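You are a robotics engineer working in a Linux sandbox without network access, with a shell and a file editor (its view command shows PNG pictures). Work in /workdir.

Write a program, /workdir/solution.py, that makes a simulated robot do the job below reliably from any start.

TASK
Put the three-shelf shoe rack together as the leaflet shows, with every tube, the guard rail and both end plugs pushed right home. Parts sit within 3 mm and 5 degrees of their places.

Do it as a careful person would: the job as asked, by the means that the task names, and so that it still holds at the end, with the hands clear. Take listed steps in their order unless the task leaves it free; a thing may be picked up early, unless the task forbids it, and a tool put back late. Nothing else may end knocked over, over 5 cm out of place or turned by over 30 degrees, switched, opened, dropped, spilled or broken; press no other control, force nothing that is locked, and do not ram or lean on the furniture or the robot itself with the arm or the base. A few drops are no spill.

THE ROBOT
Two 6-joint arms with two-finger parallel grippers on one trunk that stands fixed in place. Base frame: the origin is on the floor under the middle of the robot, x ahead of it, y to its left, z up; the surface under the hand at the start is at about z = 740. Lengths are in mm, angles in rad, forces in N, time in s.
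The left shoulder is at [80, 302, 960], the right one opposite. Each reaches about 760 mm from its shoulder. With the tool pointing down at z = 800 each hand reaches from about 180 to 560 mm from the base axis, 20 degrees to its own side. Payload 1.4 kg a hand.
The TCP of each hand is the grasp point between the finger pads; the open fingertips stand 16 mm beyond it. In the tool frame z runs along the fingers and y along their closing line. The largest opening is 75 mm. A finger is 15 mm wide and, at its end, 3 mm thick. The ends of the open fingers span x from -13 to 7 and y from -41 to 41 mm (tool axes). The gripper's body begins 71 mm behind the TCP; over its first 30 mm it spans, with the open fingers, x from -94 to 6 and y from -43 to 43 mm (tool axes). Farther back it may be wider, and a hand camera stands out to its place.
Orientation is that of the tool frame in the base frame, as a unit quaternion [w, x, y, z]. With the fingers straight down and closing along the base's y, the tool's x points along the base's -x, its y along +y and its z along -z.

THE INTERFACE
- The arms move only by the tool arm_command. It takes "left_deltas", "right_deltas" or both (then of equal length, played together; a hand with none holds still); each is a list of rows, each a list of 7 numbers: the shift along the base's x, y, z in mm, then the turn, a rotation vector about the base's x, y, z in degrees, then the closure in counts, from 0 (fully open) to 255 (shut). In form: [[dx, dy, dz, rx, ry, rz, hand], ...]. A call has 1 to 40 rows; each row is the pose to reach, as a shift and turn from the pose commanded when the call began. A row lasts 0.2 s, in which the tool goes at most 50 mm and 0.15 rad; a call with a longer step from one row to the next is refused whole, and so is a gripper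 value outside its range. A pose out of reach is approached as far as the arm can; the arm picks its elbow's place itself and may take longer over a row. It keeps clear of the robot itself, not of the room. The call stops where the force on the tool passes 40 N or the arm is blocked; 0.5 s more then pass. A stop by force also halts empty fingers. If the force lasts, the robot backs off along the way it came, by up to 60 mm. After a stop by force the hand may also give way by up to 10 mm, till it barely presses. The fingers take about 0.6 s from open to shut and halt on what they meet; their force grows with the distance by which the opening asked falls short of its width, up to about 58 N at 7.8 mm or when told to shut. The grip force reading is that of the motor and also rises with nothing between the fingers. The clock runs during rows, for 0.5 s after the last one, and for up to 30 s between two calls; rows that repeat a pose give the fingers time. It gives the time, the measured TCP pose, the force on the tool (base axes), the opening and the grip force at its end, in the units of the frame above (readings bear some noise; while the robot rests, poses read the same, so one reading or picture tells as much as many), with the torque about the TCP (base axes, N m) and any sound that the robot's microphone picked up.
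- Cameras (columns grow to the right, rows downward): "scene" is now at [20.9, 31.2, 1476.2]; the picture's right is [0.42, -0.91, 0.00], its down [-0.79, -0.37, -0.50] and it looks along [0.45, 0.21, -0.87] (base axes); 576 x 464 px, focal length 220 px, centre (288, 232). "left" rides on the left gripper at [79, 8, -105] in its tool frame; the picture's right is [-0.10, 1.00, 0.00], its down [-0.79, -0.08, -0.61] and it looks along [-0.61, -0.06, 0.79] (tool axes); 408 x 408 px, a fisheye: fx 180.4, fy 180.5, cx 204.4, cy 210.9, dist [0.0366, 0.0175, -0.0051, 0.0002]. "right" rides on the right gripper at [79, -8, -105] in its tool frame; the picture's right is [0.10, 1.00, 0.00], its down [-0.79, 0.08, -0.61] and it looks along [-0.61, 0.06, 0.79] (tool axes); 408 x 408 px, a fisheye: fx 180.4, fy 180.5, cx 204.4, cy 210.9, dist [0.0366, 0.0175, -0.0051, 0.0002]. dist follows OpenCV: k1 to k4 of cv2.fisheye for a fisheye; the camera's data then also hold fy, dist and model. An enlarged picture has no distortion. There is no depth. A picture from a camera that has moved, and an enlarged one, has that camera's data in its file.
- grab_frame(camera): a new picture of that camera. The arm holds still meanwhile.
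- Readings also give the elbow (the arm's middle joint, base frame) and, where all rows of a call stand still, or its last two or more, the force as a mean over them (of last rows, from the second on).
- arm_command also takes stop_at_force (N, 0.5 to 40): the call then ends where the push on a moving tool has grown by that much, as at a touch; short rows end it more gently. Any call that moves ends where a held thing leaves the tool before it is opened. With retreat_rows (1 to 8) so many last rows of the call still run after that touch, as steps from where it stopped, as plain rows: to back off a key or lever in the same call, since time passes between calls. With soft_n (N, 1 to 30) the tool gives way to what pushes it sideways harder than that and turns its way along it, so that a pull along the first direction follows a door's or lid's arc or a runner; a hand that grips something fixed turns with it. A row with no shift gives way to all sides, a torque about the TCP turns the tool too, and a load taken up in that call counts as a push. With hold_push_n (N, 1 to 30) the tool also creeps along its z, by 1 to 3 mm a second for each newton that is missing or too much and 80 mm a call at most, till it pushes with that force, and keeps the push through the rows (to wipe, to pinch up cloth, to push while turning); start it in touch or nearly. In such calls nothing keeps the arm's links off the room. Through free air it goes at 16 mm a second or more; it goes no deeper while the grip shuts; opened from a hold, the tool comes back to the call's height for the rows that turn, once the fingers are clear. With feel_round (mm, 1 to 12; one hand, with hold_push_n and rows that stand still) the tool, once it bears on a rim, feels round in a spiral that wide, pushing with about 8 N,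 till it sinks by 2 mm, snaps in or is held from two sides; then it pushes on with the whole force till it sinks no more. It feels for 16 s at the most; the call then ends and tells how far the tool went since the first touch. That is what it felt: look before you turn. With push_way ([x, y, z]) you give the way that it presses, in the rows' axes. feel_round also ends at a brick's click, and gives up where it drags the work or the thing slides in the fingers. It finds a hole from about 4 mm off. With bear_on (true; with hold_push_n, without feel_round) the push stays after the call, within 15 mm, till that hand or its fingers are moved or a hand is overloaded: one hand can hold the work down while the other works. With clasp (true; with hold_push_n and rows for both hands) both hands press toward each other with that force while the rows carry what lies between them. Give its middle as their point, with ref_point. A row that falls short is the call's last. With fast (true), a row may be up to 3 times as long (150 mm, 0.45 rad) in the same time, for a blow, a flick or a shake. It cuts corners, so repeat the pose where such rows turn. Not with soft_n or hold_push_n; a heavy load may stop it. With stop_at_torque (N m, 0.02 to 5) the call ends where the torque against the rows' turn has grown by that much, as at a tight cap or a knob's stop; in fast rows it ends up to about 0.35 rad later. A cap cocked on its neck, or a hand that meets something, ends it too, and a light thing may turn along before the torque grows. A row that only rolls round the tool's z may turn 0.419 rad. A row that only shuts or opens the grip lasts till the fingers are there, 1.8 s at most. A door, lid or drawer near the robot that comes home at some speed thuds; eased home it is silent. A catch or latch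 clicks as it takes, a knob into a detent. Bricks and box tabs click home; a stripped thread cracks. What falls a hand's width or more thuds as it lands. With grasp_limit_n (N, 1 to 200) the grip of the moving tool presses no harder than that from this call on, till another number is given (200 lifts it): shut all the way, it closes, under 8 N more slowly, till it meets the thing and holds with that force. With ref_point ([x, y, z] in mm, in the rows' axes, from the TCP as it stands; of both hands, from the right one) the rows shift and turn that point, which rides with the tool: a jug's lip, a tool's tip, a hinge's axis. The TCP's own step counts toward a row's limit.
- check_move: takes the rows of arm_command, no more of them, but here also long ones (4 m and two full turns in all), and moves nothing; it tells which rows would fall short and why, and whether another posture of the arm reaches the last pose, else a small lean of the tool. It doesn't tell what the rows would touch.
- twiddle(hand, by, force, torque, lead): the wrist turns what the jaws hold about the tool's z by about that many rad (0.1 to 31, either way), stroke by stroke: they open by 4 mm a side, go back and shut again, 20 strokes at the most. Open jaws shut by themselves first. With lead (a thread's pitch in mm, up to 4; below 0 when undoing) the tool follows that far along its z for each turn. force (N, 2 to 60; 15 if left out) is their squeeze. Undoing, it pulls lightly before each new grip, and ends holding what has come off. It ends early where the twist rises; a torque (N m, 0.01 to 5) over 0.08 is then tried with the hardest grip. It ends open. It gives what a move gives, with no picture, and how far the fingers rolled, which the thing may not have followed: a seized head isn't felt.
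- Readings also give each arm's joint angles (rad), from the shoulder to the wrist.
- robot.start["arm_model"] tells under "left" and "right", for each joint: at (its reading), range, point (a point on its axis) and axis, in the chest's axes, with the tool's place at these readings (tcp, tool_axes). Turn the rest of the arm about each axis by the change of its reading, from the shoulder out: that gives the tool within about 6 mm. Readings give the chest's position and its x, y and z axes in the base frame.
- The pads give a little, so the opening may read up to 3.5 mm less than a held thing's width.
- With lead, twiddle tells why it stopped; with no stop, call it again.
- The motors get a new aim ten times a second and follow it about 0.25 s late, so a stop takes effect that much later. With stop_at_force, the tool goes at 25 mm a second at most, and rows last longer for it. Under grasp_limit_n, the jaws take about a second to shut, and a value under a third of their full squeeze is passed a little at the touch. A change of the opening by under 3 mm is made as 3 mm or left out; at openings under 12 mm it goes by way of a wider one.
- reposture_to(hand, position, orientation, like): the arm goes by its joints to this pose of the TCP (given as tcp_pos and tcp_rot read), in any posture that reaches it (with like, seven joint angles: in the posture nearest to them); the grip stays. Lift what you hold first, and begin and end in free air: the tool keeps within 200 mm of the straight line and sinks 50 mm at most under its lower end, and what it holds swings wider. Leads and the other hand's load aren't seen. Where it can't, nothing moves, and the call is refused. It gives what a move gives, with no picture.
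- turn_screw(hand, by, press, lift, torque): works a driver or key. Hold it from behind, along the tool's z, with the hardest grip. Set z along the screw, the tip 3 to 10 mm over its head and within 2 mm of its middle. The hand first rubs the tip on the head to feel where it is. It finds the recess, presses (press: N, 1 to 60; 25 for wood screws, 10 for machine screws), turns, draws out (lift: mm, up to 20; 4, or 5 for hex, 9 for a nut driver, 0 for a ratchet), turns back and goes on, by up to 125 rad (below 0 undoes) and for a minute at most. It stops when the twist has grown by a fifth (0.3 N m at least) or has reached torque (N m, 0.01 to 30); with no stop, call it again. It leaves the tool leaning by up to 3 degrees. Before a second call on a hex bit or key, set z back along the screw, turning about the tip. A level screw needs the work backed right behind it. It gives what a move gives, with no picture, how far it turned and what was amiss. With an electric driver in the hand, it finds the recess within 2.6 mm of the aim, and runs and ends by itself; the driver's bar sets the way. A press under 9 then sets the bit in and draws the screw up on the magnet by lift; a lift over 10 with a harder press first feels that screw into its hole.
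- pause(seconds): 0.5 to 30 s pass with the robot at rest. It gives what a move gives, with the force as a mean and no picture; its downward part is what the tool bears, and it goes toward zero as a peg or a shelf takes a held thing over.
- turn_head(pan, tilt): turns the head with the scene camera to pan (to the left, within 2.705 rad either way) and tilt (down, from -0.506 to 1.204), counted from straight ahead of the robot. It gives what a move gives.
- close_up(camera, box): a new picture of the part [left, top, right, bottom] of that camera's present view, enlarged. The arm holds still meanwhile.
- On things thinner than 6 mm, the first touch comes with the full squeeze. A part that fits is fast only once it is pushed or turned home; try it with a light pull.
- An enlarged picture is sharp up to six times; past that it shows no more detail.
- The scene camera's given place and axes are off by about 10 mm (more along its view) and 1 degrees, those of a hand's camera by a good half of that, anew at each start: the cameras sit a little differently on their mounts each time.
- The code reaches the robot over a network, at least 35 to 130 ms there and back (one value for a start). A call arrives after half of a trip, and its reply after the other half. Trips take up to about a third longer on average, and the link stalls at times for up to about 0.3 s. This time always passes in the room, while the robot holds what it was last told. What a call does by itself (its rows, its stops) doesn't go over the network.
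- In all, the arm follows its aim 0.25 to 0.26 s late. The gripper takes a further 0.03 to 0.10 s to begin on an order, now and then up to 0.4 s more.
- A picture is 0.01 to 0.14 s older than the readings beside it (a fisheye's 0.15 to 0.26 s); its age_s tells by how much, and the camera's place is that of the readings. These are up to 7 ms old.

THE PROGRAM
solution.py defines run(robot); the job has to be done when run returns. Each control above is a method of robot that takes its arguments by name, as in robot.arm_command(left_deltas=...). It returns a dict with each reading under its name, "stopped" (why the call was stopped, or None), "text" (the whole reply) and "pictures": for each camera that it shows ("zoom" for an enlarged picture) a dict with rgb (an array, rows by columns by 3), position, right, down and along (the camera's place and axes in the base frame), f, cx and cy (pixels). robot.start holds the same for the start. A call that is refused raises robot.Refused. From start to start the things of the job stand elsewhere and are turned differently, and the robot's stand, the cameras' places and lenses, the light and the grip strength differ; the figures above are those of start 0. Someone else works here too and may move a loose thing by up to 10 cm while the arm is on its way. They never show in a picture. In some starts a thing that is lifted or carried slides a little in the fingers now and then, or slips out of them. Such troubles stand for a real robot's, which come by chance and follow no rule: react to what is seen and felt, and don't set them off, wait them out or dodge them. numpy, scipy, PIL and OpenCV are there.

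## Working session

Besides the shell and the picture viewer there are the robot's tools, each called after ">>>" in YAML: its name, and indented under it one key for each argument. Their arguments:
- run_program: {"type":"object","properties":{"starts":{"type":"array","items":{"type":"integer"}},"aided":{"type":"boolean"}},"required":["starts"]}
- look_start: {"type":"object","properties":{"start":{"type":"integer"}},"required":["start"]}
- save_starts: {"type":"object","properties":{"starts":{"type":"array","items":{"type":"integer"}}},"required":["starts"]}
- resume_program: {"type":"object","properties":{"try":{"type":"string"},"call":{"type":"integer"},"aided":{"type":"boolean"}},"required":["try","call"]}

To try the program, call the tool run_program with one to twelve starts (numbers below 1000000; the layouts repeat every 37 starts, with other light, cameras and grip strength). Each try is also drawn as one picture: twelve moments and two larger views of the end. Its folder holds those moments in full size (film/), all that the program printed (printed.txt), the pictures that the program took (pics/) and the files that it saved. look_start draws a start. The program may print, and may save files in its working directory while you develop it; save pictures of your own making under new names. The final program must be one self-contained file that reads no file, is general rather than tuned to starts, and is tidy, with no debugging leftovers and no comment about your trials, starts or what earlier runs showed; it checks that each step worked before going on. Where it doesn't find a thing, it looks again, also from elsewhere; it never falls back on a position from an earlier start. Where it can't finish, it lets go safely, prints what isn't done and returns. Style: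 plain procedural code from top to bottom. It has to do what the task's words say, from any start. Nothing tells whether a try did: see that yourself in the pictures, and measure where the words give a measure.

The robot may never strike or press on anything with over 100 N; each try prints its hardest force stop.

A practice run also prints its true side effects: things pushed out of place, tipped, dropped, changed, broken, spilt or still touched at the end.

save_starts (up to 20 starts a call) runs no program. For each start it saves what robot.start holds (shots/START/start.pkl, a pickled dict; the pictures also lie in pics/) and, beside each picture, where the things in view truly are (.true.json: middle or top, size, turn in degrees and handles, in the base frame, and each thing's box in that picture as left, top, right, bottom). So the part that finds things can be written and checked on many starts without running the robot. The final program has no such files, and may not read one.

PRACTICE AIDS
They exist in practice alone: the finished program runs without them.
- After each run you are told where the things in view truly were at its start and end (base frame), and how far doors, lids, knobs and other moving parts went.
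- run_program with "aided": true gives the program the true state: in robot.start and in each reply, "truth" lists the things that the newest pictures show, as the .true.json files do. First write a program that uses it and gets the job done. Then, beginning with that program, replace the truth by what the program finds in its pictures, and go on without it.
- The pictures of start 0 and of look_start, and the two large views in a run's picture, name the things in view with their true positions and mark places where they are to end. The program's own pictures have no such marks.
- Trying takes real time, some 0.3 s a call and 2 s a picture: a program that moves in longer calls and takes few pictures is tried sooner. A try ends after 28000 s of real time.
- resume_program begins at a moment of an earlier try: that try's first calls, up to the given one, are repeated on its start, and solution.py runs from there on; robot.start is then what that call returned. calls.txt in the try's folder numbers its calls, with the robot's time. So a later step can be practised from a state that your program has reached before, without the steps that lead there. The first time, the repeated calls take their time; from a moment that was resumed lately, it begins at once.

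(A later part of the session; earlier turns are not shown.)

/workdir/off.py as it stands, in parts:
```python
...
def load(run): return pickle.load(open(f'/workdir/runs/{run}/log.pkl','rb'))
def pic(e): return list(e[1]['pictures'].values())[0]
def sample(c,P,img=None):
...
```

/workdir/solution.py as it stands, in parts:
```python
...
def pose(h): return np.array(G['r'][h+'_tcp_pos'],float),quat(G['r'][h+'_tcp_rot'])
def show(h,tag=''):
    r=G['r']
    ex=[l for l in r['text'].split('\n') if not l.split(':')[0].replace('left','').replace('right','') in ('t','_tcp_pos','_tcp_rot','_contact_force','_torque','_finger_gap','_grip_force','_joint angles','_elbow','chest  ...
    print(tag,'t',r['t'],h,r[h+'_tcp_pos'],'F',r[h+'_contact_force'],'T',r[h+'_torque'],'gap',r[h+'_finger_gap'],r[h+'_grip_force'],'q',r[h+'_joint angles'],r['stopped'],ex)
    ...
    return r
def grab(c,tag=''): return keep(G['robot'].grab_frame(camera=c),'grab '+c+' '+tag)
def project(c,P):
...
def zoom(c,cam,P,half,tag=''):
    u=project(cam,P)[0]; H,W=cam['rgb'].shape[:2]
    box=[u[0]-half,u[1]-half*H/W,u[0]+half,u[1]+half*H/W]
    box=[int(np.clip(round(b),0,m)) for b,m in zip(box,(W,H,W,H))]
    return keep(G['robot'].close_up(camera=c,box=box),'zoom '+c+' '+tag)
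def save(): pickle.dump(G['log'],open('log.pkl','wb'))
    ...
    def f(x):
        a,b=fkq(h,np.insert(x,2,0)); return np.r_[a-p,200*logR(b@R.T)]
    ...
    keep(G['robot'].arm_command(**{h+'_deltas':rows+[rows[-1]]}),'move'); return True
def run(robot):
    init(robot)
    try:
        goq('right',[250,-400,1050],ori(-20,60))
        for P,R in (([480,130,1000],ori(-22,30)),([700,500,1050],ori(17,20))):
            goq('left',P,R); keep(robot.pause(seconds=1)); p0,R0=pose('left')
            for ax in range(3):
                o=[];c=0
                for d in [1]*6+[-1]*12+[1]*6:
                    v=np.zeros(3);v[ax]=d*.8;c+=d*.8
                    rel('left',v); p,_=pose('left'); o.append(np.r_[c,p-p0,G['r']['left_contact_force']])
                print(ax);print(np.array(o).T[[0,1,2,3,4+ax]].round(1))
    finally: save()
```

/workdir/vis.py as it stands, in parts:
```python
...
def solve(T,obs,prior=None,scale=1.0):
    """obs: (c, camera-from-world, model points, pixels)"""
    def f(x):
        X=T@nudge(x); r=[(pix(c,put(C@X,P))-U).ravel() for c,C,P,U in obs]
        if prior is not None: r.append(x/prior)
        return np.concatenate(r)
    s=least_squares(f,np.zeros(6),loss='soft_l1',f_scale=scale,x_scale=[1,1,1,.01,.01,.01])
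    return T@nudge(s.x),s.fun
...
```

```bash
cd /workdir; mkdir -p src
cat > src/core.py <<'E'
import cv2
import numpy as np
from scipy.optimize import least_squares
from scipy.spatial.transform import Rotation

# Lengths are in mm. Poses are 4x4 matrices in the table frame, which is the
# base frame as the scene camera sees it, levelled on the shelves.
JOINTS = [0, 1, 3, 4, 5, 6]
UP = np.array([0.0, 0.0, 1.0])
FULL_OPEN = 75.0

S = {}


class Failed(Exception):
    """A step cannot be finished."""


# ---------------------------------------------------------------- geometry

def turn(v):
    return cv2.Rodrigues(np.array(v, float))[0]


def turn_vector(R):
    return Rotation.from_matrix(R).as_rotvec()


def rigid(R=np.eye(3), p=(0, 0, 0)):
    T = np.eye(4)
    T[:3, :3], T[:3, 3] = R, p
    return T


def shift(x=0.0, y=0.0, z=0.0):
    return rigid(p=(x, y, z))


def flat(x, y, z, yaw):
    return rigid(turn([0, 0, yaw]), (x, y, z))


def inv(T):
    return rigid(T[:3, :3].T, -T[:3, :3].T @ T[:3, 3])


def put(T, P):
    return np.asarray(P, float) @ T[:3, :3].T + T[:3, 3]


def nudge(x):
    return rigid(turn(x[3:6]), x[:3])


def twist(T):
    return np.r_[T[:3, 3], turn_vector(T[:3, :3])]


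def about(point, v):
    R = turn(v)
    return rigid(R, point - R @ point)


def unit(v):
    return np.asarray(v, float) / np.linalg.norm(v)


def yaw_of(T):
    return np.arctan2(T[1, 0], T[0, 0])


def tool(p, yaw, pitch, roll=0.0):
    """Tool pose with the fingers heading `yaw`, dipping by `pitch` (degrees)."""
    a, b = np.radians([yaw, pitch])
    z = np.array([np.cos(b) * np.cos(a), np.cos(b) * np.sin(a), -np.sin(b)])
    y = np.array([-np.sin(a), np.cos(a), 0.0])
    return rigid(np.c_[np.cross(y, z), y, z] @ turn([0, 0, np.radians(roll)]), p)


def blend(A, B, s):
    R = turn(s * turn_vector(B[:3, :3] @ A[:3, :3].T)) @ A[:3, :3]
    return rigid(R, A[:3, 3] + s * (B[:3, 3] - A[:3, 3]))


def gap_between(A, B):
    return np.r_[B[:3, 3] - A[:3, 3], turn_vector(B[:3, :3] @ A[:3, :3].T)]


# ---------------------------------------------------------------- the arms
# Each arm carries an error model that is learned from its camera's pictures:
# joint offsets, sag, play, a passing joint error, its foot and its camera mount.

OFFSET, SAG, PLAY, PASSING, FOOT, MOUNT = (slice(6 * k, 6 * k + 6) for k in range(6))
PASSING_SIZE = np.radians([0.05, 0.06, 0.08, 0.12, 0.12, 0.12])


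def start_arm(hand):
    model = S['robot'].start['arm_model'][hand]
    size = np.r_[np.radians([1, 1, 1.5, 2, 2, 2, 0, 0.04, 0.08, 0.4, 0.4, 0.4, 0.08, 0, 0, 0, 0.06, 0.03]),
                 PASSING_SIZE, 12, 12, 6, np.radians([0.5, 0.5, 1]), 6, 6, 6, np.radians([0.5, 0.5, 0.5])]
    arm = dict(axis=np.array([unit(model['axis'][k]) for k in JOINTS]),
               point=np.array(model['point'])[JOINTS] + S['robot'].start['chest position'],
               at=np.array(model['at'])[JOINTS], range=np.array(model['range'])[JOINTS],
               tcp=rigid(Rotation.from_matrix(np.array(model['tool_axes']).T).as_matrix(),
                         np.add(model['tcp'], S['robot'].start['chest position'])),
               x=np.zeros(36), cov=np.diag(size ** 2), way=np.zeros(6), closure=0, q=None)
    arm['x'][PLAY] = np.radians([-0.07, 0, 0, 0, -0.05, -0.02])
    S[hand] = arm
    read_arm(hand, S['robot'].start)
    arm['command'] = chain(hand, arm['q'])[0]
    arm['mount'] = inv(arm['command']) @ camera_pose(S['robot'].start['pictures'][hand])


def chain(hand, q):
    """Nominal tool pose, and every joint's axis and a point on it."""
    arm, T, axes, points = S[hand], np.eye(4), [], []
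    for axis, point, angle in zip(arm['axis'], arm['point'], q - arm['at']):
        axes.append(T[:3, :3] @ axis)
        points.append(put(T, point))
        T = T @ about(point, axis * angle)
    return T @ arm['tcp'], np.array(axes), np.array(points)


def jacobian(T, axes, points):
    return np.c_[np.cross(axes, T[:3, 3] - points), axes].T


def own_weight(T, axes, points):
    """Rough torque of gravity on every joint (N m)."""
    centres = np.vstack([points[0], (points[1:4] + points[2:5]) / 2, points[5], put(T, [-40, 0, -90])])
    weights = 9.8e-3 * np.array([0, 1.4, 1.0, 0.45, 0.4, 0.6])
    return np.array([axes[j] @ np.cross(weights[j:] @ (centres[j:] - points[j]), -UP) for j in range(6)])


def true_chain(hand, q):
    arm = S[hand]
    x = arm['x']
    load = own_weight(*chain(hand, q)) - [0, 7, 5.5, 1, 0, 0]
    T, axes, points = chain(hand, q + x[OFFSET] + x[SAG] * load + x[PLAY] * arm['way'] + x[PASSING])
    foot = shift(*x[FOOT][:3]) @ about(arm['point'][0], x[FOOT][3:])
    return foot @ T, axes @ foot[:3, :3].T, put(foot, points), load


def read_arm(hand, reply):
    arm = S[hand]
    q = np.array(reply[hand + '_joint angles'])[JOINTS]
    T, axes, points = chain(hand, q)
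    J = jacobian(T, axes, points)[:3]
    q = q + J.T @ np.linalg.solve(J @ J.T + 400 ** 2 * np.eye(3), reply[hand + '_tcp_pos'] - T[:3, 3])
    if arm['q'] is not None:
        step = q - arm['q']
        step *= np.abs(step) > 0.0008
        arm['way'] = np.clip(arm['way'] + step / 0.0015, -1, 1)
        keep = np.ones(36)
        keep[PASSING] = np.exp(-np.abs(step).max() / 0.25)
        arm['x'] *= keep
        arm['cov'] *= np.outer(keep, keep)
        arm['cov'][PASSING, PASSING] += np.diag((1 - keep[PASSING] ** 2 + 0.01) * PASSING_SIZE ** 2)
    arm.update(q=q, gap=reply[hand + '_finger_gap'], force=np.array(reply[hand + '_contact_force']))


def where(hand):
    """Best guess of the tool's true pose."""
    return true_chain(hand, S[hand]['q'])[0]


def camera_of(hand):
    return where(hand) @ S[hand]['mount'] @ nudge(S[hand]['x'][MOUNT])


def camera_slopes(hand):
    """How the camera's pose, in its own axes, follows the arm's error model."""
    arm, C = S[hand], camera_of(hand)
    _, axes, points, load = true_chain(hand, arm['q'])
    own = np.kron(np.eye(2), C[:3, :3].T)
    J = own @ jacobian(C, axes, points)
    foot = own @ np.c_[np.eye(6)[:, :3], jacobian(C, np.eye(3), arm['point'][[0, 0, 0]])]
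    return np.c_[J, J * load, J * arm['way'], J, foot, np.eye(6)]


def learn_arm(hand, seen, spread):
    """Kalman update of the error model from a camera pose that was measured."""
    arm, H = S[hand], camera_slopes(hand)
    K = arm['cov'] @ H.T @ np.linalg.inv(H @ arm['cov'] @ H.T + spread)
    arm['x'] = arm['x'] + K @ twist(inv(camera_of(hand)) @ seen)
    arm['cov'] = arm['cov'] - K @ H @ arm['cov']
    arm['cov'] = (arm['cov'] + arm['cov'].T) / 2


def bearing(hand, p):
    """Direction of a point from the arm's foot (degrees)."""
    d = np.asarray(p)[:2] - S[hand]['point'][0][:2]
    return np.degrees(np.arctan2(d[1], d[0]))


def joints_for(hand, target, q=None):
    """Joint readings that bring the true tool to `target`, or None."""
    arm = S[hand]
    if q is None:
        q = np.array([np.radians(bearing(hand, target[:3, 3])) * arm['axis'][0][2], 0.2, 1.7, 0.4, 1.57, 0.0])
    weight = np.array([1, 1, 1, 200, 200, 200])
    for _ in range(60):
        T, axes, points, _ = true_chain(hand, q)
        error = gap_between(T, target) * weight
        if np.linalg.norm(error) < 0.05:
            return q
        J = jacobian(T, axes, points) * weight[:, None]
        step = np.linalg.solve(J.T @ J + 30 * np.eye(6), J.T @ error)
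        step /= max(1, np.abs(step).max() / 0.3)
        q = np.clip(q + step, arm['range'][:, 0] + [0, 0, 0.3, 0.02, 0.02, 0.02], arm['range'][:, 1] - 0.02)
    return None


def as_read(hand, target):
    q = joints_for(hand, target, S[hand]['q'])
    if q is None:
        q = joints_for(hand, target)
    if q is None:
        raise Failed(f'the {hand} hand cannot reach {np.round(target[:3, 3])}')
    return chain(hand, q)[0], q


def call(name, **arguments):
    reply = getattr(S['robot'], name)(**arguments)
    record(name, arguments, reply)  # DEV
    if 'left_tcp_pos' in reply:
        for hand in ('left', 'right'):
            read_arm(hand, reply)
    return reply


def play(hand, poses, **options):
    """Send the arm through poses, given as it reads them. Returns the last reply."""
    arm = S[hand]
    for first in range(0, len(poses), 40):
        part = poses[first:first + 40]
        steps = [gap_between(arm['command'], T) for T in part]
        rows = [[*map(float, s[:3]), *map(float, np.degrees(s[3:])), arm['closure']] for s in steps]
        reply = call('arm_command', **{hand + '_deltas': rows}, **options)
        arm['command'] = part[-1]
        if reply['stopped'] or 'out of reach' in reply['text']:
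            arm['command'] = chain(hand, arm['q'])[0]
            reply['stopped'] = reply['stopped'] or 'out of reach'
            break
    return reply


def paced(path, pace):
    """Rows along path(0..1) of at most `pace` mm, eased at both ends."""
    s = np.linspace(0, 1, 21)
    poses = [path(v) for v in s]
    steps = np.array([gap_between(A, B) for A, B in zip(poses, poses[1:])])
    cost = np.maximum(np.linalg.norm(steps[:, :3], axis=1) / pace, np.linalg.norm(steps[:, 3:], axis=1) / (pace / 320))
    done = np.r_[0, np.cumsum(cost + 1e-9)]
    count = int(np.ceil(done[-1]))
    share = np.minimum(np.minimum(np.arange(1, count + 3), np.arange(count + 2, 0, -1)) / 3, 1)
    if count < 3:
        share = np.ones(2 * count - 1)
    share = np.cumsum(np.r_[share, share[-1:]] if count >= 3 else share)
    return [path(v) for v in np.interp(share / share[-1] * done[-1], done, s)]


def line(hand, target, pace=25.0, rest=1, **options):
    """Straight move of the true tool to `target`."""
    start, end = S[hand]['command'], as_read(hand, target)[0]
    return play(hand, paced(lambda s: blend(start, end, s), pace) + [end] * rest, **options)


def swing(hand, target, pace=35.0):
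    """Move by the joints, for long ways through free air."""
    first, last = S[hand]['q'], as_read(hand, target)[1]
    lag = gap_between(chain(hand, first)[0], S[hand]['command'])

    def path(s):
        T = chain(hand, first + s * (last - first))[0]
        return rigid(turn((1 - s) * lag[3:]) @ T[:3, :3], T[:3, 3] + (1 - s) * lag[:3])
    return play(hand, paced(path, pace) + [path(1)])


def step(hand, move, pace=12.0, rest=1, **options):
    """Add a small motion of the table frame to the command."""
    now = where(hand)
    start = S[hand]['command']
    read = chain(hand, S[hand]['q'])[0]
    change = gap_between(read, read @ inv(now) @ move @ now)
    end = rigid(turn(change[3:]) @ start[:3, :3], start[:3, 3] + change[:3])
    return play(hand, paced(lambda s: blend(start, end, s), pace) + [end] * rest, **options)


def settle(hand, target, point=(0, 0, 0), within=(0.6, 1.5), tries=6):
    """Work against friction till `point` of the tool is where `target` has it."""
    for _ in range(tries):
        now = where(hand)
        error = put(target, point) - put(now, point)
        lean = gap_between(now, target)[3:]
        if np.linalg.norm(error[:2]) < within[0] and abs(error[2]) < within[1] and np.linalg.norm(lean) < 0.012:
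            break
        lean *= 0.7 * (np.linalg.norm(lean) > 0.006)
        step(hand, shift(*(0.85 * error)) @ about(put(now, point), lean))
    return put(target, point) - put(where(hand), point)


def fingers(hand, opening, rows=3, **options):
    S[hand]['closure'] = int(round(255 * (1 - opening / FULL_OPEN)))
    play(hand, [S[hand]['command']] * rows, **options)
    return S[hand]['gap']

E
cat > src/see.py <<'E'

# ---------------------------------------------------------------- cameras

def camera_pose(picture):
    axes = np.c_[picture['right'], picture['down'], picture['along']]
    return rigid(Rotation.from_matrix(axes).as_matrix(), picture['position'])


def eye(name):
    """Camera-from-table transform, as well as it is known now."""
    return inv(S['scene'] if name == 'scene' else camera_of(name))


def pixels(picture, v):
    """Where points in the camera's frame show in a picture."""
    v = np.asarray(v, float)
    if picture.get('model') == 'fisheye':
        r = np.hypot(v[..., 0], v[..., 1]) + 1e-9
        angle = np.arctan2(r, v[..., 2])
        scale = angle * np.polyval([*picture['dist'][::-1], 1], np.minimum(angle, 1.6) ** 2) / r
    else:
        scale = 1 / np.maximum(v[..., 2], 1e-3)
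    return np.stack([picture['f'] * scale * v[..., 0] + picture['cx'],
                     picture.get('fy', picture['f']) * scale * v[..., 1] + picture['cy']], -1)


def rays(picture, u):
    x = (u[..., 0] - picture['cx']) / picture['f']
    y = (u[..., 1] - picture['cy']) / picture.get('fy', picture['f'])
    r = np.hypot(x, y) + 1e-9
    if picture.get('model') == 'fisheye':
        t = np.linspace(0, 1.6, 400)
        angle = np.interp(r, t * np.polyval([*picture['dist'][::-1], 1], t ** 2), t)
    else:
        angle = np.arctan(r)
    return np.stack([x / r * np.sin(angle), y / r * np.sin(angle), np.cos(angle)], -1)


def on_plane(picture, T, u):
    """Where pixels meet the xy plane of T (camera-from-plane), in T's coordinates."""
    X = inv(T)
    d = rays(picture, u) @ X[:3, :3].T
    t = -X[2, 3] / np.where(np.abs(d[..., 2]) < 1e-9, 1e-9, d[..., 2])
    return X[:3, 3] + d * np.where(t > 0, t, 1e6)[..., None]


def sample(picture, v):
    """Colours at a 2-D array of points in the camera's frame, and which are in view."""
    u = np.clip(pixels(picture, v) - 0.5, -1e4, 1e4).astype(np.float32)
    height, width = picture['rgb'].shape[:2]
    inside = (u[..., 0] > 1) & (u[..., 0] < width - 2) & (u[..., 1] > 1) & (u[..., 1] < height - 2)
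    colours = cv2.remap(picture['rgb'].astype(np.float32), u[..., 0], u[..., 1], cv2.INTER_CUBIC,
                        borderMode=cv2.BORDER_REPLICATE)
    return colours.clip(0, 255), inside


def grid(x0, x1, y0, y1, spacing, z=0.0):
    x, y = np.meshgrid(np.arange(x0, x1 + 1e-6, spacing), np.arange(y0, y1 + 1e-6, spacing))
    return np.stack([x, y, np.full_like(x, z)], -1)


def whole_view(name):
    return call('grab_frame', camera=name)['pictures'][name]


def close_view(name, points, margin=8.0):
    """Enlarged picture round some points of the table frame, or None if they are out of view."""
    lens = S['robot'].start['pictures'][name]
    height, width = lens['rgb'].shape[:2]
    v = put(eye(name), np.reshape(points, (-1, 3)))
    v = v[v[:, 2] > 0.5 * np.linalg.norm(v, axis=1)]
    u = pixels(lens, v)
    u = u[(u > 0).all(1) & (u < [width, height]).all(1)]
    if not len(u):
        return None
    pad = margin * lens['f'] / v[:, 2].min()
    middle, half = (u.min(0) + u.max(0)) / 2, np.maximum(np.ptp(u, axis=0) / 2 + pad, 14)
    low, high = np.maximum(middle - half, 0), np.minimum(middle + half, [width, height])
    picture = call('close_up', camera=name, box=[int(round(b)) for b in (*low, *high)])['pictures']['zoom']
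    picture['eye'] = name
    return picture


def peak(score):
    """Sub-pixel place of the best score, and that score; -1 if it lies on the border."""
    j, i = np.unravel_index(np.argmax(score), score.shape)
    if not (0 < j < score.shape[0] - 1 and 0 < i < score.shape[1] - 1):
        return np.array([i, j], float), -1.0
    w = score[j - 1:j + 2, i - 1:i + 2].astype(float)
    slope = np.array([w[1, 2] - w[1, 0], w[2, 1] - w[0, 1]]) / 2
    mixed = (w[2, 2] + w[0, 0] - w[0, 2] - w[2, 0]) / 4
    bend = np.array([[w[1, 2] + w[1, 0] - 2 * w[1, 1], mixed], [mixed, w[2, 1] + w[0, 1] - 2 * w[1, 1]]])
    return np.array([i, j]) + np.clip(-np.linalg.solve(bend - 1e-9 * np.eye(2), slope), -1, 1), score[j, i]


def ring_scores(picture, T, centre, reach, radius, wall, spacing, outer=0.6):
    """How well a rim round a dark bore fits at every place near `centre` in the xy plane of T."""
    k = int(round(reach / spacing))
    n = k + int((radius + wall) / spacing) + 2
    colours, inside = sample(picture, put(T, grid(-n, n, -n, n, 1) * spacing + centre))
    light = np.log(colours.mean(2) + 15)

    def at(r, angle):
        M = np.float32([[1, 0, n - k + r * np.cos(angle) / spacing], [0, 1, n - k + r * np.sin(angle) / spacing]])
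        return cv2.warpAffine(light, M, (2 * k + 1, 2 * k + 1), flags=cv2.INTER_LINEAR | cv2.WARP_INVERSE_MAP)
    score = 0
    for angle in np.arange(24) * np.pi / 12:
        rim = at(radius, angle)
        score = score + np.tanh((rim - at(radius - wall, angle)) / 0.25)
        score = score + outer * np.tanh((rim - at(radius + wall, angle)) / 0.25)
    return score / 24 / (1 + outer) * inside[n - k:n + k + 1, n - k:n + k + 1]


def find_ring(picture, T, centre, reach, radius=6.8, wall=1.9, outer=0.6):
    centre = np.array(centre, float)
    for reach, spacing in ((reach, 0.5), (1.5, 0.25)):
        u, score = peak(ring_scores(picture, T, centre, reach, radius, wall, spacing, outer))
        centre[:2] += (u - round(reach / spacing)) * spacing
        if score < 0:
            break
    return centre, score


# ---------------------------------------------------------------- prints

def learn_print(pictures, T, half_x, half_y, spacing=0.6):
    """Flat copy of a printed face (table-from-face T), from pictures that show it."""
    total, weight = 0, 1e-6
    for picture in pictures:
        colours, inside = sample(picture, put(eye(picture['eye']) @ T, grid(-half_x, half_x, -half_y, half_y, spacing)))
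        share = np.minimum(cv2.distanceTransform(inside.astype(np.uint8), cv2.DIST_L2, 3), 40)[..., None]
        total, weight = total + colours * share, weight + share
    return dict(rgb=(total / weight).astype(np.float32), half=np.array([half_x, half_y]), spacing=spacing)


def detail(image, size):
    image = np.sqrt(image.astype(np.float32).clip(0))
    return cv2.GaussianBlur(image, (0, 0), 0.8) - cv2.GaussianBlur(image, (0, 0), size)


def match_print(picture, T, copy, reach, half=11, shrink=1):
    """Points of a print (camera-from-face T) and the pixels where they are truly seen."""
    height, width = np.array(picture['rgb'].shape[:2]) // shrink
    image = cv2.resize(picture['rgb'][:height * shrink, :width * shrink], (width, height), interpolation=cv2.INTER_AREA)
    fine = (grid(0, 2 * width - 1, 0, 2 * height - 1, 1)[..., :2] + 0.5) * shrink / 2
    place = on_plane(picture, T, fine)[..., :2]
    inside = (np.abs(place) < copy['half']).all(2)
    nothing = np.zeros((0, 3)), np.zeros((0, 2))
    if inside.sum() < 2000:
        return nothing
    place = ((place + copy['half']) / copy['spacing']).clip(-1e4, 1e4).astype(np.float32)
    footprint = np.median(np.minimum(*[np.linalg.norm(np.gradient(place, axis=a), axis=2)[inside] for a in (0, 1)]))
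    source = cv2.GaussianBlur(copy['rgb'], (0, 0), max(0.3, 0.5 * footprint))
    model = cv2.remap(source, place[..., 0], place[..., 1], cv2.INTER_LINEAR, borderMode=cv2.BORDER_REPLICATE)
    model = detail(cv2.resize(model, (width, height), interpolation=cv2.INTER_AREA), 0.6 * half)
    image = cv2.copyMakeBorder(detail(image, 0.6 * half), reach, reach, reach, reach, cv2.BORDER_CONSTANT)
    usable = cv2.erode(inside[::2, ::2].astype(np.uint8), np.ones((2 * half + 1,) * 2, np.uint8), borderValue=0)
    stride = max(2 * half // 3, int(np.sqrt(usable.sum() / 120)))
    expected, seen = [], []
    for j, i in np.argwhere(usable[::stride, ::stride]) * stride:
        patch = model[j - half:j + half + 1, i - half:i + half + 1]
        weak, strong = np.linalg.eigvalsh(np.cov(np.diff(patch, axis=1)[1:].ravel(), np.diff(patch, axis=0)[:, 1:].ravel()))
        if weak < max(0.004, 0.06 * strong):
            continue
        window = image[j - half:j + half + 1 + 2 * reach, i - half:i + half + 1 + 2 * reach]
        u, score = peak(cv2.matchTemplate(window, patch, cv2.TM_CCOEFF_NORMED))
        if score > 0.62:
            expected.append([i, j])
            seen.append(u - reach + [i, j])
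    if not seen:
        return nothing
    return on_plane(picture, T, (np.array(expected) + 0.5) * shrink), (np.array(seen) + 0.5) * shrink


def agreeing(picture, T, points, seen, within):
    """The matches that are displaced alike, so that stray ones are left out."""
    if len(points) < 4:
        return points[:0], seen[:0]
    moved = seen - pixels(picture, put(T, points))
    apart = np.linalg.norm(seen[:, None] - seen, axis=2)
    alike = np.linalg.norm(moved[:, None] - moved, axis=2) < within + 0.07 * apart
    keep = alike[alike.sum(1).argmax()]
    return points[keep], seen[keep]


def fit(misses, prior, tolerance):
    """Small pose change that brings the misses (pixels) to zero, its information, and the misses left."""
    weight = np.linalg.cholesky(np.linalg.inv(prior)).T
    x = np.zeros(6)
    scales = np.array([0.1, 0.1, 0.1, 3e-4, 3e-4, 3e-4])
    for wide in (8, 4, 2, 1, 1, 1):
        r = misses(x)
        J = np.array([misses(x + d) - r for d in np.diag(scales)]).T / scales
        w = 1 / (tolerance ** 2 + (r / wide) ** 2)
        information = J.T @ (J * w[:, None])
        x = x - np.linalg.solve(information + weight.T @ weight, J.T @ (w * r) + weight.T @ weight @ x)
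    return x, information, misses(x)


def spread(mm, degrees):
    return np.diag(np.r_[np.broadcast_to(mm, 3), np.radians(np.broadcast_to(degrees, 3))] ** 2)


def face_points(T, copy):
    return put(T, grid(-copy['half'][0], copy['half'][0], -copy['half'][1], copy['half'][1], 15).reshape(-1, 3))


def track_print(pictures, T, copy, prior, rough=False):
    """Pose of a printed face near T, and the number of patches that bear it out."""
    count = 0
    for reach, shrink, tolerance in ((14, 3, 2.0), (6, 2, 1.0), (3, 1, 0.35))[0 if rough else 1:]:
        found = []
        for picture in pictures:
            C = eye(picture['eye'])
            points, seen = match_print(picture, C @ T, copy, reach, 11 if shrink == 1 else 8, shrink)
            found.append((picture, C, *agreeing(picture, C @ T, points, seen, 2.5 * shrink)))
        if sum(len(f[2]) for f in found) < 6:
            count = 0
            continue
        x, _, left = fit(lambda x: np.concatenate([(pixels(p, put(C @ T @ nudge(x), points)) - seen).ravel()
                                                   for p, C, points, seen in found]), prior, tolerance)
        T = T @ nudge(x)
        count = int((np.linalg.norm(left.reshape(-1, 2), axis=1) < 2 * tolerance).sum())
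    return T, count


def locate_hand(hand, faces, rough=False):
    """Find the hand's camera against shelf prints at known places and teach that to the arm."""
    copy, C = S['print'], eye(hand)
    H = camera_slopes(hand)
    prior = 4 * H @ S[hand]['cov'] @ H.T + spread(1.0, 0.15)
    start = C

    def improve(pairs, reach, shrink, tolerance):
        found = []
        for picture, T in pairs:
            points, seen = match_print(picture, C @ T, copy, reach, 11 if reach < 5 else 8, shrink)
            points, seen = agreeing(picture, C @ T, points, seen, 2.5 * shrink)
            found.append((picture, put(T, points), seen))
        if sum(len(f[1]) for f in found) < 8:
            return C, None, 0
        x, information, left = fit(lambda x: np.concatenate([(pixels(p, put(inv(nudge(x)) @ start, points)) - seen).ravel()
                                                             for p, points, seen in found]), prior, tolerance)
        good = int((np.linalg.norm(left.reshape(-1, 2), axis=1) < 2 * tolerance).sum())
        return inv(nudge(x)) @ start, information, good

    if rough:
        picture = whole_view(hand)
        for reach, tolerance in ((24, 2.0), (6, 0.7)):
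            C, _, good = improve([(picture, T) for T in faces], reach, 1, tolerance)
    pairs = []
    for T in faces:
        points = face_points(T, copy)
        v = put(C, points)
        points = points[v[:, 2] > 0.58 * np.linalg.norm(v, axis=1)]
        if len(points) > 40 and len(pairs) < 2:
            pairs.append((close_view(hand, points, 0), T))
    pairs = [pair for pair in pairs if pair[0] is not None]
    C, _, good = improve(pairs, 7, 2, 1.0)
    C, information, good = improve(pairs, 3, 1, 0.35)
    note('locate', hand, len(pairs), good, twist(start @ inv(C)) * [1, 1, 1, 57.3, 57.3, 57.3])  # DEV
    if good < 15:
        return False
    learn_arm(hand, inv(C), np.linalg.inv(information * 12 / good + np.linalg.inv(spread(30, 5))) + spread(0.1, 0.015))
    return True

E
cat > src/shelves.py <<'E'

# ---------------------------------------------------------------- the shelves
# A shelf's frame lies in the plane of its socket rims, with x along its length.

RIM_Z = 778.0
HALF_LENGTH, HALF_WIDTH = 211.4, 114.1
SOCKETS = np.array([[a * HALF_LENGTH, b * HALF_WIDTH, 0.0] for a in (-1, 1) for b in (-1, 1)])
PRINT_FACE = shift(z=-5.1)
PRINT_HALF = (180.0, 95.0)


def table_map(picture, z, spacing):
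    """The table as seen from above at height z; rows run along y, columns along x."""
    points = grid(60, 1000, -450, 1050, spacing, z)
    return sample(picture, put(eye('scene'), points))[0], points


def clear_shelf_guess(picture):
    """Rough pose of the shelf whose blue print shows best as a whole."""
    colours, points = table_map(picture, RIM_Z - 5, 3.0)
    r, g, b = np.moveaxis(colours + 5, 2, 0)
    printed = ((b > 1.45 * r) | (r > 1.9 * g) | (g > 2.2 * b)) & (colours.max(2) > 50)
    printed = cv2.morphologyEx(printed.astype(np.uint8), cv2.MORPH_CLOSE, np.ones((9, 9), np.uint8))
    guesses = []
    for outline in cv2.findContours(printed, cv2.RETR_EXTERNAL, cv2.CHAIN_APPROX_SIMPLE)[0]:
        (i, j), sides, angle = cv2.minAreaRect(outline)
        yaw = np.radians(angle + 90 * (sides[1] > sides[0]))
        miss = np.abs(3.0 * np.sort(sides) - [206, 370]).sum()
        guesses.append((miss, flat(*(points[0, 0, :2] + 3.0 * np.array([i, j])), RIM_Z, (yaw + np.pi / 2) % np.pi - np.pi / 2)))
    return [T for miss, T in sorted(guesses, key=lambda guess: guess[0]) if miss < 70]


def shelf_by_sockets(T):
    """Exact pose of a shelf from its four socket rims, and the pictures used."""
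    C, found, pictures = eye('scene'), [], []
    for end in (SOCKETS[:2], SOCKETS[2:]):
        picture = close_view('scene', put(T, np.r_[end, end * [-0.1, 1, 1]]), 25)
        pictures.append(picture)
        for socket in end:
            centre, score = find_ring(picture, C @ T, socket, 24)
            if score < 0.68:
                return None, pictures
            found.append((picture, socket, pixels(picture, put(C @ T, centre))))
    x, _, left = fit(lambda x: np.concatenate([pixels(p, put(C @ T @ nudge(x), socket)) - seen for p, socket, seen in found]),
                     spread(30, 3), 0.3)
    return (T @ nudge(x) if np.abs(left).max() < 1.0 else None), pictures


def search_print(picture, z, near=None, reach=160.0):
    """Rough poses of flat shelves at rim height z, best first, from a scene picture."""
    spacing = 4.0
    colours, points = table_map(picture, z - 5, spacing / 2)
    image = detail(cv2.resize(colours, None, fx=0.5, fy=0.5, interpolation=cv2.INTER_AREA), 8)
    copy = S['print']
    small = cv2.GaussianBlur(copy['rgb'], (0, 0), 3)
    found = []
    for yaw in np.radians(np.arange(0, 360, 5)):
        if near is not None and np.cos(yaw - yaw_of(near)) < 0.6:
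            continue
        local = put(inv(flat(0, 0, 0, yaw)), grid(-204, 204, -204, 204, spacing))[..., :2]
        mask = (np.abs(local) < copy['half'] - 4).all(2).astype(np.float32)
        u = ((local + copy['half']) / copy['spacing']).astype(np.float32)
        model = detail(cv2.remap(small, u[..., 0], u[..., 1], cv2.INTER_LINEAR, borderMode=cv2.BORDER_REFLECT), 8) * mask[..., None]
        energy = cv2.matchTemplate((image ** 2).sum(2), mask, cv2.TM_CCORR).clip(0)
        size = (model ** 2).sum()
        score = cv2.matchTemplate(image, model, cv2.TM_CCORR) / np.sqrt(size * (energy + 0.1 * size))
        for _ in range(3):
            j, i = np.unravel_index(score.argmax(), score.shape)
            centre = points[0, 0, :2] + 205 + spacing * np.array([i, j])
            if near is None or np.linalg.norm(centre - near[:2, 3]) < reach:
                found.append((score[j, i], flat(*centre, z, yaw)))
            score[max(j - 40, 0):j + 40, max(i - 40, 0):i + 40] = -1
    best = []
    for score, T in sorted(found, key=lambda f: -f[0]):
        if score > 0.3 and all(np.linalg.norm(T[:2, 3] - B[:2, 3]) > 200 for B in best):
            note('search', round(score, 2), T[:2, 3], np.degrees(yaw_of(T)))  # DEV
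            best.append(T)
    return best


def see_shelf(T, prior, rough=False):
    """Pose of a shelf near T from the scene camera, or None."""
    picture = close_view('scene', face_points(T @ PRINT_FACE, S['print']), 20 if rough else 5)
    if picture is None:
        return None
    face, count = track_print([picture], T @ PRINT_FACE, S['print'], prior, rough)
    note('see_shelf', count, twist(face @ inv(PRINT_FACE)) * [1, 1, 1, 57.3, 57.3, 57.3])  # DEV
    return face @ inv(PRINT_FACE) if count >= 14 else None


def levelled(T):
    return flat(*T[:2, 3], T[2, 3], yaw_of(T))


def survey_shelves():
    """Learn the print from a shelf in clear view, find all three, and level the table frame on them."""
    picture = whole_view('scene')
    for guess in clear_shelf_guess(picture):
        first, pictures = shelf_by_sockets(guess)
        if first is not None:
            break
    else:
        return None
    S['print'] = learn_print(pictures, first @ PRINT_FACE, *PRINT_HALF)
    shelves = [see_shelf(T, spread(25, 3), True) for T in search_print(picture, first[2, 3])[:3]]
    if len(shelves) < 3 or any(T is None for T in shelves):
        return None
    corners = np.vstack([put(T, SOCKETS * 0.7) for T in shelves])
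    normal = np.linalg.svd(corners - corners.mean(0))[2][2]
    level = about(S['scene'][:3, 3], np.cross(normal * np.sign(normal[2]), UP))
    level = shift(z=RIM_Z - put(level, corners)[:, 2].mean()) @ level
    S['scene'] = level @ S['scene']
    note('level', put(level, corners)[:, 2] - RIM_Z)  # DEV
    return sorted((see_shelf_on(levelled(level @ T), RIM_Z) for T in shelves), key=lambda T: T[1, 3])


def see_shelf_on(T, z, rough=False):
    """Pose of a shelf that is known to lie level with its rims at height z."""
    return see_shelf(flat(*T[:2, 3], z, yaw_of(T)), spread([20, 20, 0.01], [0.001, 0.001, 4]), rough)

E
cat > src/dev.py <<'E'

# ---------------------------------------------------------------- DEV
import pickle, time, traceback, copy as _copy
np.set_printoptions(precision=2, suppress=True, linewidth=200)
DEV = dict(n=0, log=[], t=0.0, trace=[], truth={})
PLAIN = ('t', '_tcp_pos', '_tcp_rot', '_contact_force', '_torque', '_finger_gap', '_grip_force', '_joint angles', '_elbow', 'chest position', 'chest axes', 'head pan, tilt', 'truth')
def note(*a):
    DEV['trace'].append(f"[{DEV['n']} {DEV['t']:.0f}s] " + ' '.join(f'{v:.2f}' if isinstance(v, (float, np.floating)) else str(v) for v in a))
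def record(name, arguments, reply):
    DEV['n'] += 1; DEV['t'] = reply.get('t', DEV['t']); DEV['reply'] = reply
    e = dict(n=DEV['n'], name=name, args={k: v for k, v in arguments.items() if 'deltas' not in k})
    if reply.get('pictures'):
        p = list(reply['pictures'].values())[0]
        e['pic'] = {k: v for k, v in p.items() if k != 'rgb'}; e['pic']['eye'] = arguments.get('camera')
        try: e['C'] = eye(arguments['camera']); e['tool'] = {h: where(h) for h in ('left', 'right')}
        except Exception: pass
    if reply.get('truth'):
        e['truth'] = reply['truth']; DEV['truth'] = reply['truth']
    if 'left_tcp_pos' in reply:
        e['r'] = {k: v for k, v in reply.items() if k not in ('pictures', 'text', 'truth')}
        ex = [l for l in reply['text'].split('\n') if l.split(':')[0].replace('left', '').replace('right', '') not in PLAIN and 'joints allow' not in l and 'mean force' not in l]
        if ex or reply['stopped']: note('  !', name, reply['stopped'], ex)
    DEV['log'].append(e)
def state(tag, h='left'):
    r = DEV['reply']
    note(tag, h, where(h)[:3, 3], 'lag', chain(h, S[h]['q'])[0][:3, 3] - S[h]['command'][:3, 3], 'F', S[h]['force'], 'T', r.get(h + '_torque'), 'gap', S[h]['gap'])
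def truth(name, near=None):
    T = DEV['truth']; T = T['things'] if isinstance(T, dict) else T
    T = [t for t in T if name in t['name']]
    if near is not None: T = sorted(T, key=lambda t: np.linalg.norm(np.subtract(t['centre'][:len(near)], near)))[:1]
    return T
def tr(name, near):
    for t in truth(name, near): note('   TRUE', t['name'], t['centre'], 'yaw', t['yaw'], 'tilt', t['tilt'], t['foot_top_z'])
def dump(tag='state'):
    pickle.dump(({k: v for k, v in S.items() if k != 'robot'}, DEV['n']), open(tag + '.pkl', 'wb'))
def restore(robot, path):
    s, n = pickle.load(open(path, 'rb')); S.update(s); S['robot'] = robot; DEV['n'] = n
    if 'pictures' not in robot.start or 'arm_model' not in robot.start or len(robot.start['pictures']) < 3:
        robot.start['pictures'] = S['lenses']
def finish():
    open('trace.txt', 'w').write('\n'.join(DEV['trace']) + '\n'); pickle.dump(DEV['log'], open('log.pkl', 'wb'))
    try: dump('end')
    except Exception: pass
def run(robot):
    DEV['truth'] = robot.start.get('truth') or {}
    try: main(robot)
    except Exception:
        note(traceback.format_exc()); print(traceback.format_exc()[-600:])
    finally: finish()
E
cat > build.py <<'E'
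import sys,os
parts=['core','see','shelves','parts','steps']
txt=''.join(open(f'/workdir/src/{p}.py').read() for p in parts if os.path.exists(f'/workdir/src/{p}.py'))
txt=txt.replace('def run(robot)','def job(robot)')+open('/workdir/src/dev.py').read()
txt+=open(sys.argv[1]).read() if len(sys.argv)>1 else '\ndef main(robot): job(robot)\n'
open('/workdir/solution.py','w').write(txt)
compile(txt,'solution.py','exec')
E
cat > src/steps.py <<'E'

# ---------------------------------------------------------------- getting ready

def radial(hand, heading, radius, z, pitch, yaw=0.0, roll=0.0):
    """Tool pose given round the arm's foot."""
    a = np.radians(heading)
    p = np.r_[S[hand]['point'][0][:2] + radius * np.array([np.cos(a), np.sin(a)]), z]
    return tool(p, heading + yaw, pitch, roll)


def park(hand):
    swing(hand, radial(hand, 75 if hand == 'left' else -25, 270, 1060, 55))


def get_ready(robot):
    S['robot'] = robot
    S['lenses'] = robot.start['pictures']
    for hand in ('left', 'right'):
        start_arm(hand)
    for hand in ('right', 'left'):
        now = where(hand)
        line(hand, tool(np.r_[now[:2, 3], max(now[2, 3], 1010) + 30], 0, 70))
        park(hand)
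    call('turn_head', pan=0.42, tilt=0.9)
    S['scene'] = camera_pose(whole_view('scene'))
    S['shelves'] = survey_shelves()
    right, middle, left = [T @ PRINT_FACE for T in S['shelves']]
    note('shelves', [np.r_[T[:2, 3], np.degrees(yaw_of(T))] for T in S['shelves']])  # DEV
    ahead = middle[0, 3] - 595
    for k, (heading, radius, z, pitch, yaw, roll, faces) in enumerate([
            (50, 380, 1030, 70, 0, 0, [left, middle]), (35, 520, 1020, 45, 25, -25, [left, middle]),
            (20, 400, 1050, 70, -40, 25, [middle, left]), (0, 520, 1010, 35, 0, 0, [middle, left]),
            (-10, 330, 1030, 60, 35, 30, [middle, left]), (-25, 520, 1000, 50, -30, -30, [right, middle]),
            (-45, 380, 1020, 72, 25, 0, [right, middle]), (-10, 400, 1060, 45, 0, -45, [middle, right])]):
        swing('left', radial('left', heading, radius + 0.4 * ahead, z, pitch, yaw, roll))
        locate_hand('left', faces, rough=k < 4)
    park('left')
    for k, (heading, radius, z, pitch, yaw, roll, faces) in enumerate([
            (25, 380, 1030, 70, 0, 0, [right, middle]), (35, 520, 1030, 45, 25, -25, [middle, right]),
            (45, 400, 1040, 70, -40, 25, [right, middle]), (15, 450, 1010, 45, 40, 30, [right, middle]),
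            (30, 300, 1000, 50, 0, -35, [right, middle])]):
        swing('right', radial('right', heading, radius + 0.4 * ahead, z, pitch, yaw, roll))
        locate_hand('right', faces, rough=k < 4)
    park('right')
    for hand in ('left', 'right'):  # DEV
        x, sd = S[hand]['x'], np.sqrt(np.diag(S[hand]['cov']))  # DEV
        note(hand, 'off', np.degrees(x[OFFSET]), 'mount', x[MOUNT][:3], sd[MOUNT][:3], np.degrees(x[MOUNT][3:]), np.degrees(sd[MOUNT][3:]), 'foot', x[FOOT][:3], np.degrees(x[FOOT][3:]))  # DEV
E
sed -i "s/lens = S\['robot'\].start\['pictures'\]\[name\]/lens = S['lenses'][name]/" src/see.py
cat > e5.py <<'E'
def main(robot):
    get_ready(robot)
    dump('ready')
    import os; note(os.getcwd(), os.path.exists('/workdir/build.py'))
    for o in (60,45,30,15,0,75): note(o, fingers('left',o))
E
python3 build.py e5.py
```

```text
(no output)
```

>>> run_program:
  starts: [1]
  aided: true

```text
start 1: the program ran to its end; ended at 0 s after 0 calls; force stops 0; side effects: none; picture: runs/008_start1/film.png
truly, at the start (base frame, mm): printed rack shelf middle [595.0, 340.0, 759.0], turned -90.0 degrees; printed rack shelf middle [500.0, 750.0, 759.0], turned 0.0 degrees; printed rack shelf middle [500.0, -70.0, 759.0], turned 0.0 degrees; upright rack tube middle [359.0, 294.0, 833.0], turned -90.0 degrees; upright rack tube middle [359.0, 243.0, 833.0], turned -90.0 degrees; upright rack tube middle [359.0, 191.0, 833.0], turned -90.0 degrees; upright rack tube middle [359.0, 138.0, 833.0], turned -90.0 degrees; upright rack tube middle [415.0, 294.0, 833.0], turned -90.0 degrees; upright rack tube middle [415.0, 242.0, 833.0], turned -90.0 degrees; upright rack tube middle [415.0, 191.0, 833.0], turned -90.0 degrees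; upright rack tube middle [415.0, 138.0, 833.0], turned -90.0 degrees; stiff rack panel middle [309.0, 465.0, 812.0], turned -90.0 degrees; stiff rack panel middle [346.0, 465.0, 812.0], turned -90.0 degrees; stiff rack panel middle [383.0, 465.0, 812.0], turned -90.0 degrees; stiff rack panel middle [420.0, 465.0, 812.0], turned -90.0 degrees; rack end plug middle [309.0, 260.0, 766.0], turned -90.0 degrees
truly, at the end (base frame, mm): printed rack shelf middle [595.0, 340.0, 759.0], turned -90.0 degrees; printed rack shelf middle [500.0, 750.0, 759.0], turned 0.0 degrees; printed rack shelf middle [500.0, -70.0, 759.0], turned 0.0 degrees; upright rack tube middle [359.0, 294.0, 833.0], turned -90.0 degrees; upright rack tube middle [359.0, 243.0, 833.0], turned -90.0 degrees; upright rack tube middle [359.0, 191.0, 833.0], turned -90.0 degrees; upright rack tube middle [359.0, 138.0, 833.0], turned -90.0 degrees; upright rack tube middle [415.0, 294.0, 833.0], turned -90.0 degrees; upright rack tube middle [415.0, 242.0, 833.0], turned -90.0 degrees; upright rack tube middle [415.0, 191.0, 833.0], turned -90.0 degrees; upright rack tube middle [415.0, 138.0, 833.0], turned -90.0 degrees; stiff rack panel middle [309.0, 465.0, 812.0], turned -90.0 degrees; stiff rack panel middle [346.0, 465.0, 812.0], turned -90.0 degrees; stiff rack panel middle [383.0, 465.0, 812.0], turned -90.0 degrees; stiff rack panel middle [420.0, 465.0, 812.0], turned -90.0 degrees; rack end plug middle [309.0, 260.0, 766.0], turned -90.0 degrees
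line 791, in main
    get_ready(robot)
    ~~~~~~~~~^^^^^^^
  File "solution.py", line 715, in get_ready
    line(hand, tool(np.r_[now[:2, 3], max(now[2, 3], 1010) + 30], 0, 70))
    ~~~~^^^^^^^^^^^^^^^^^^^^^^^^^^^^^^^^^^^^^^^^^^^^^^^^^^^^^^^^^^^^^^^^^
  File "solution.py", line 265, in line
    start, end = S[hand]['command'], as_read(hand, target)[0]
                                     ~~~~~~~^^^^^^^^^^^^^^
  File "solution.py", line 219, in as_read
    raise Failed(f'the {hand} hand cannot reach {np.round(target[:3, 3])}')
<run_path>.Failed: the right hand cannot reach [ 270.   46. 1040.]
```

```bash
cd /workdir; cat $(ls -d runs/* | tail -1)/trace.txt
```

```text
[0 0s] Traceback (most recent call last):
  File "solution.py", line 786, in run
    try: main(robot)
         ~~~~^^^^^^^
  File "solution.py", line 791, in main
    get_ready(robot)
    ~~~~~~~~~^^^^^^^
  File "solution.py", line 715, in get_ready
    line(hand, tool(np.r_[now[:2, 3], max(now[2, 3], 1010) + 30], 0, 70))
    ~~~~^^^^^^^^^^^^^^^^^^^^^^^^^^^^^^^^^^^^^^^^^^^^^^^^^^^^^^^^^^^^^^^^^
  File "solution.py", line 265, in line
    start, end = S[hand]['command'], as_read(hand, target)[0]
                                     ~~~~~~~^^^^^^^^^^^^^^
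  File "solution.py", line 219, in as_read
    raise Failed(f'the {hand} hand cannot reach {np.round(target[:3, 3])}')
<run_path>.Failed: the right hand cannot reach [ 270.   46. 1040.]
```

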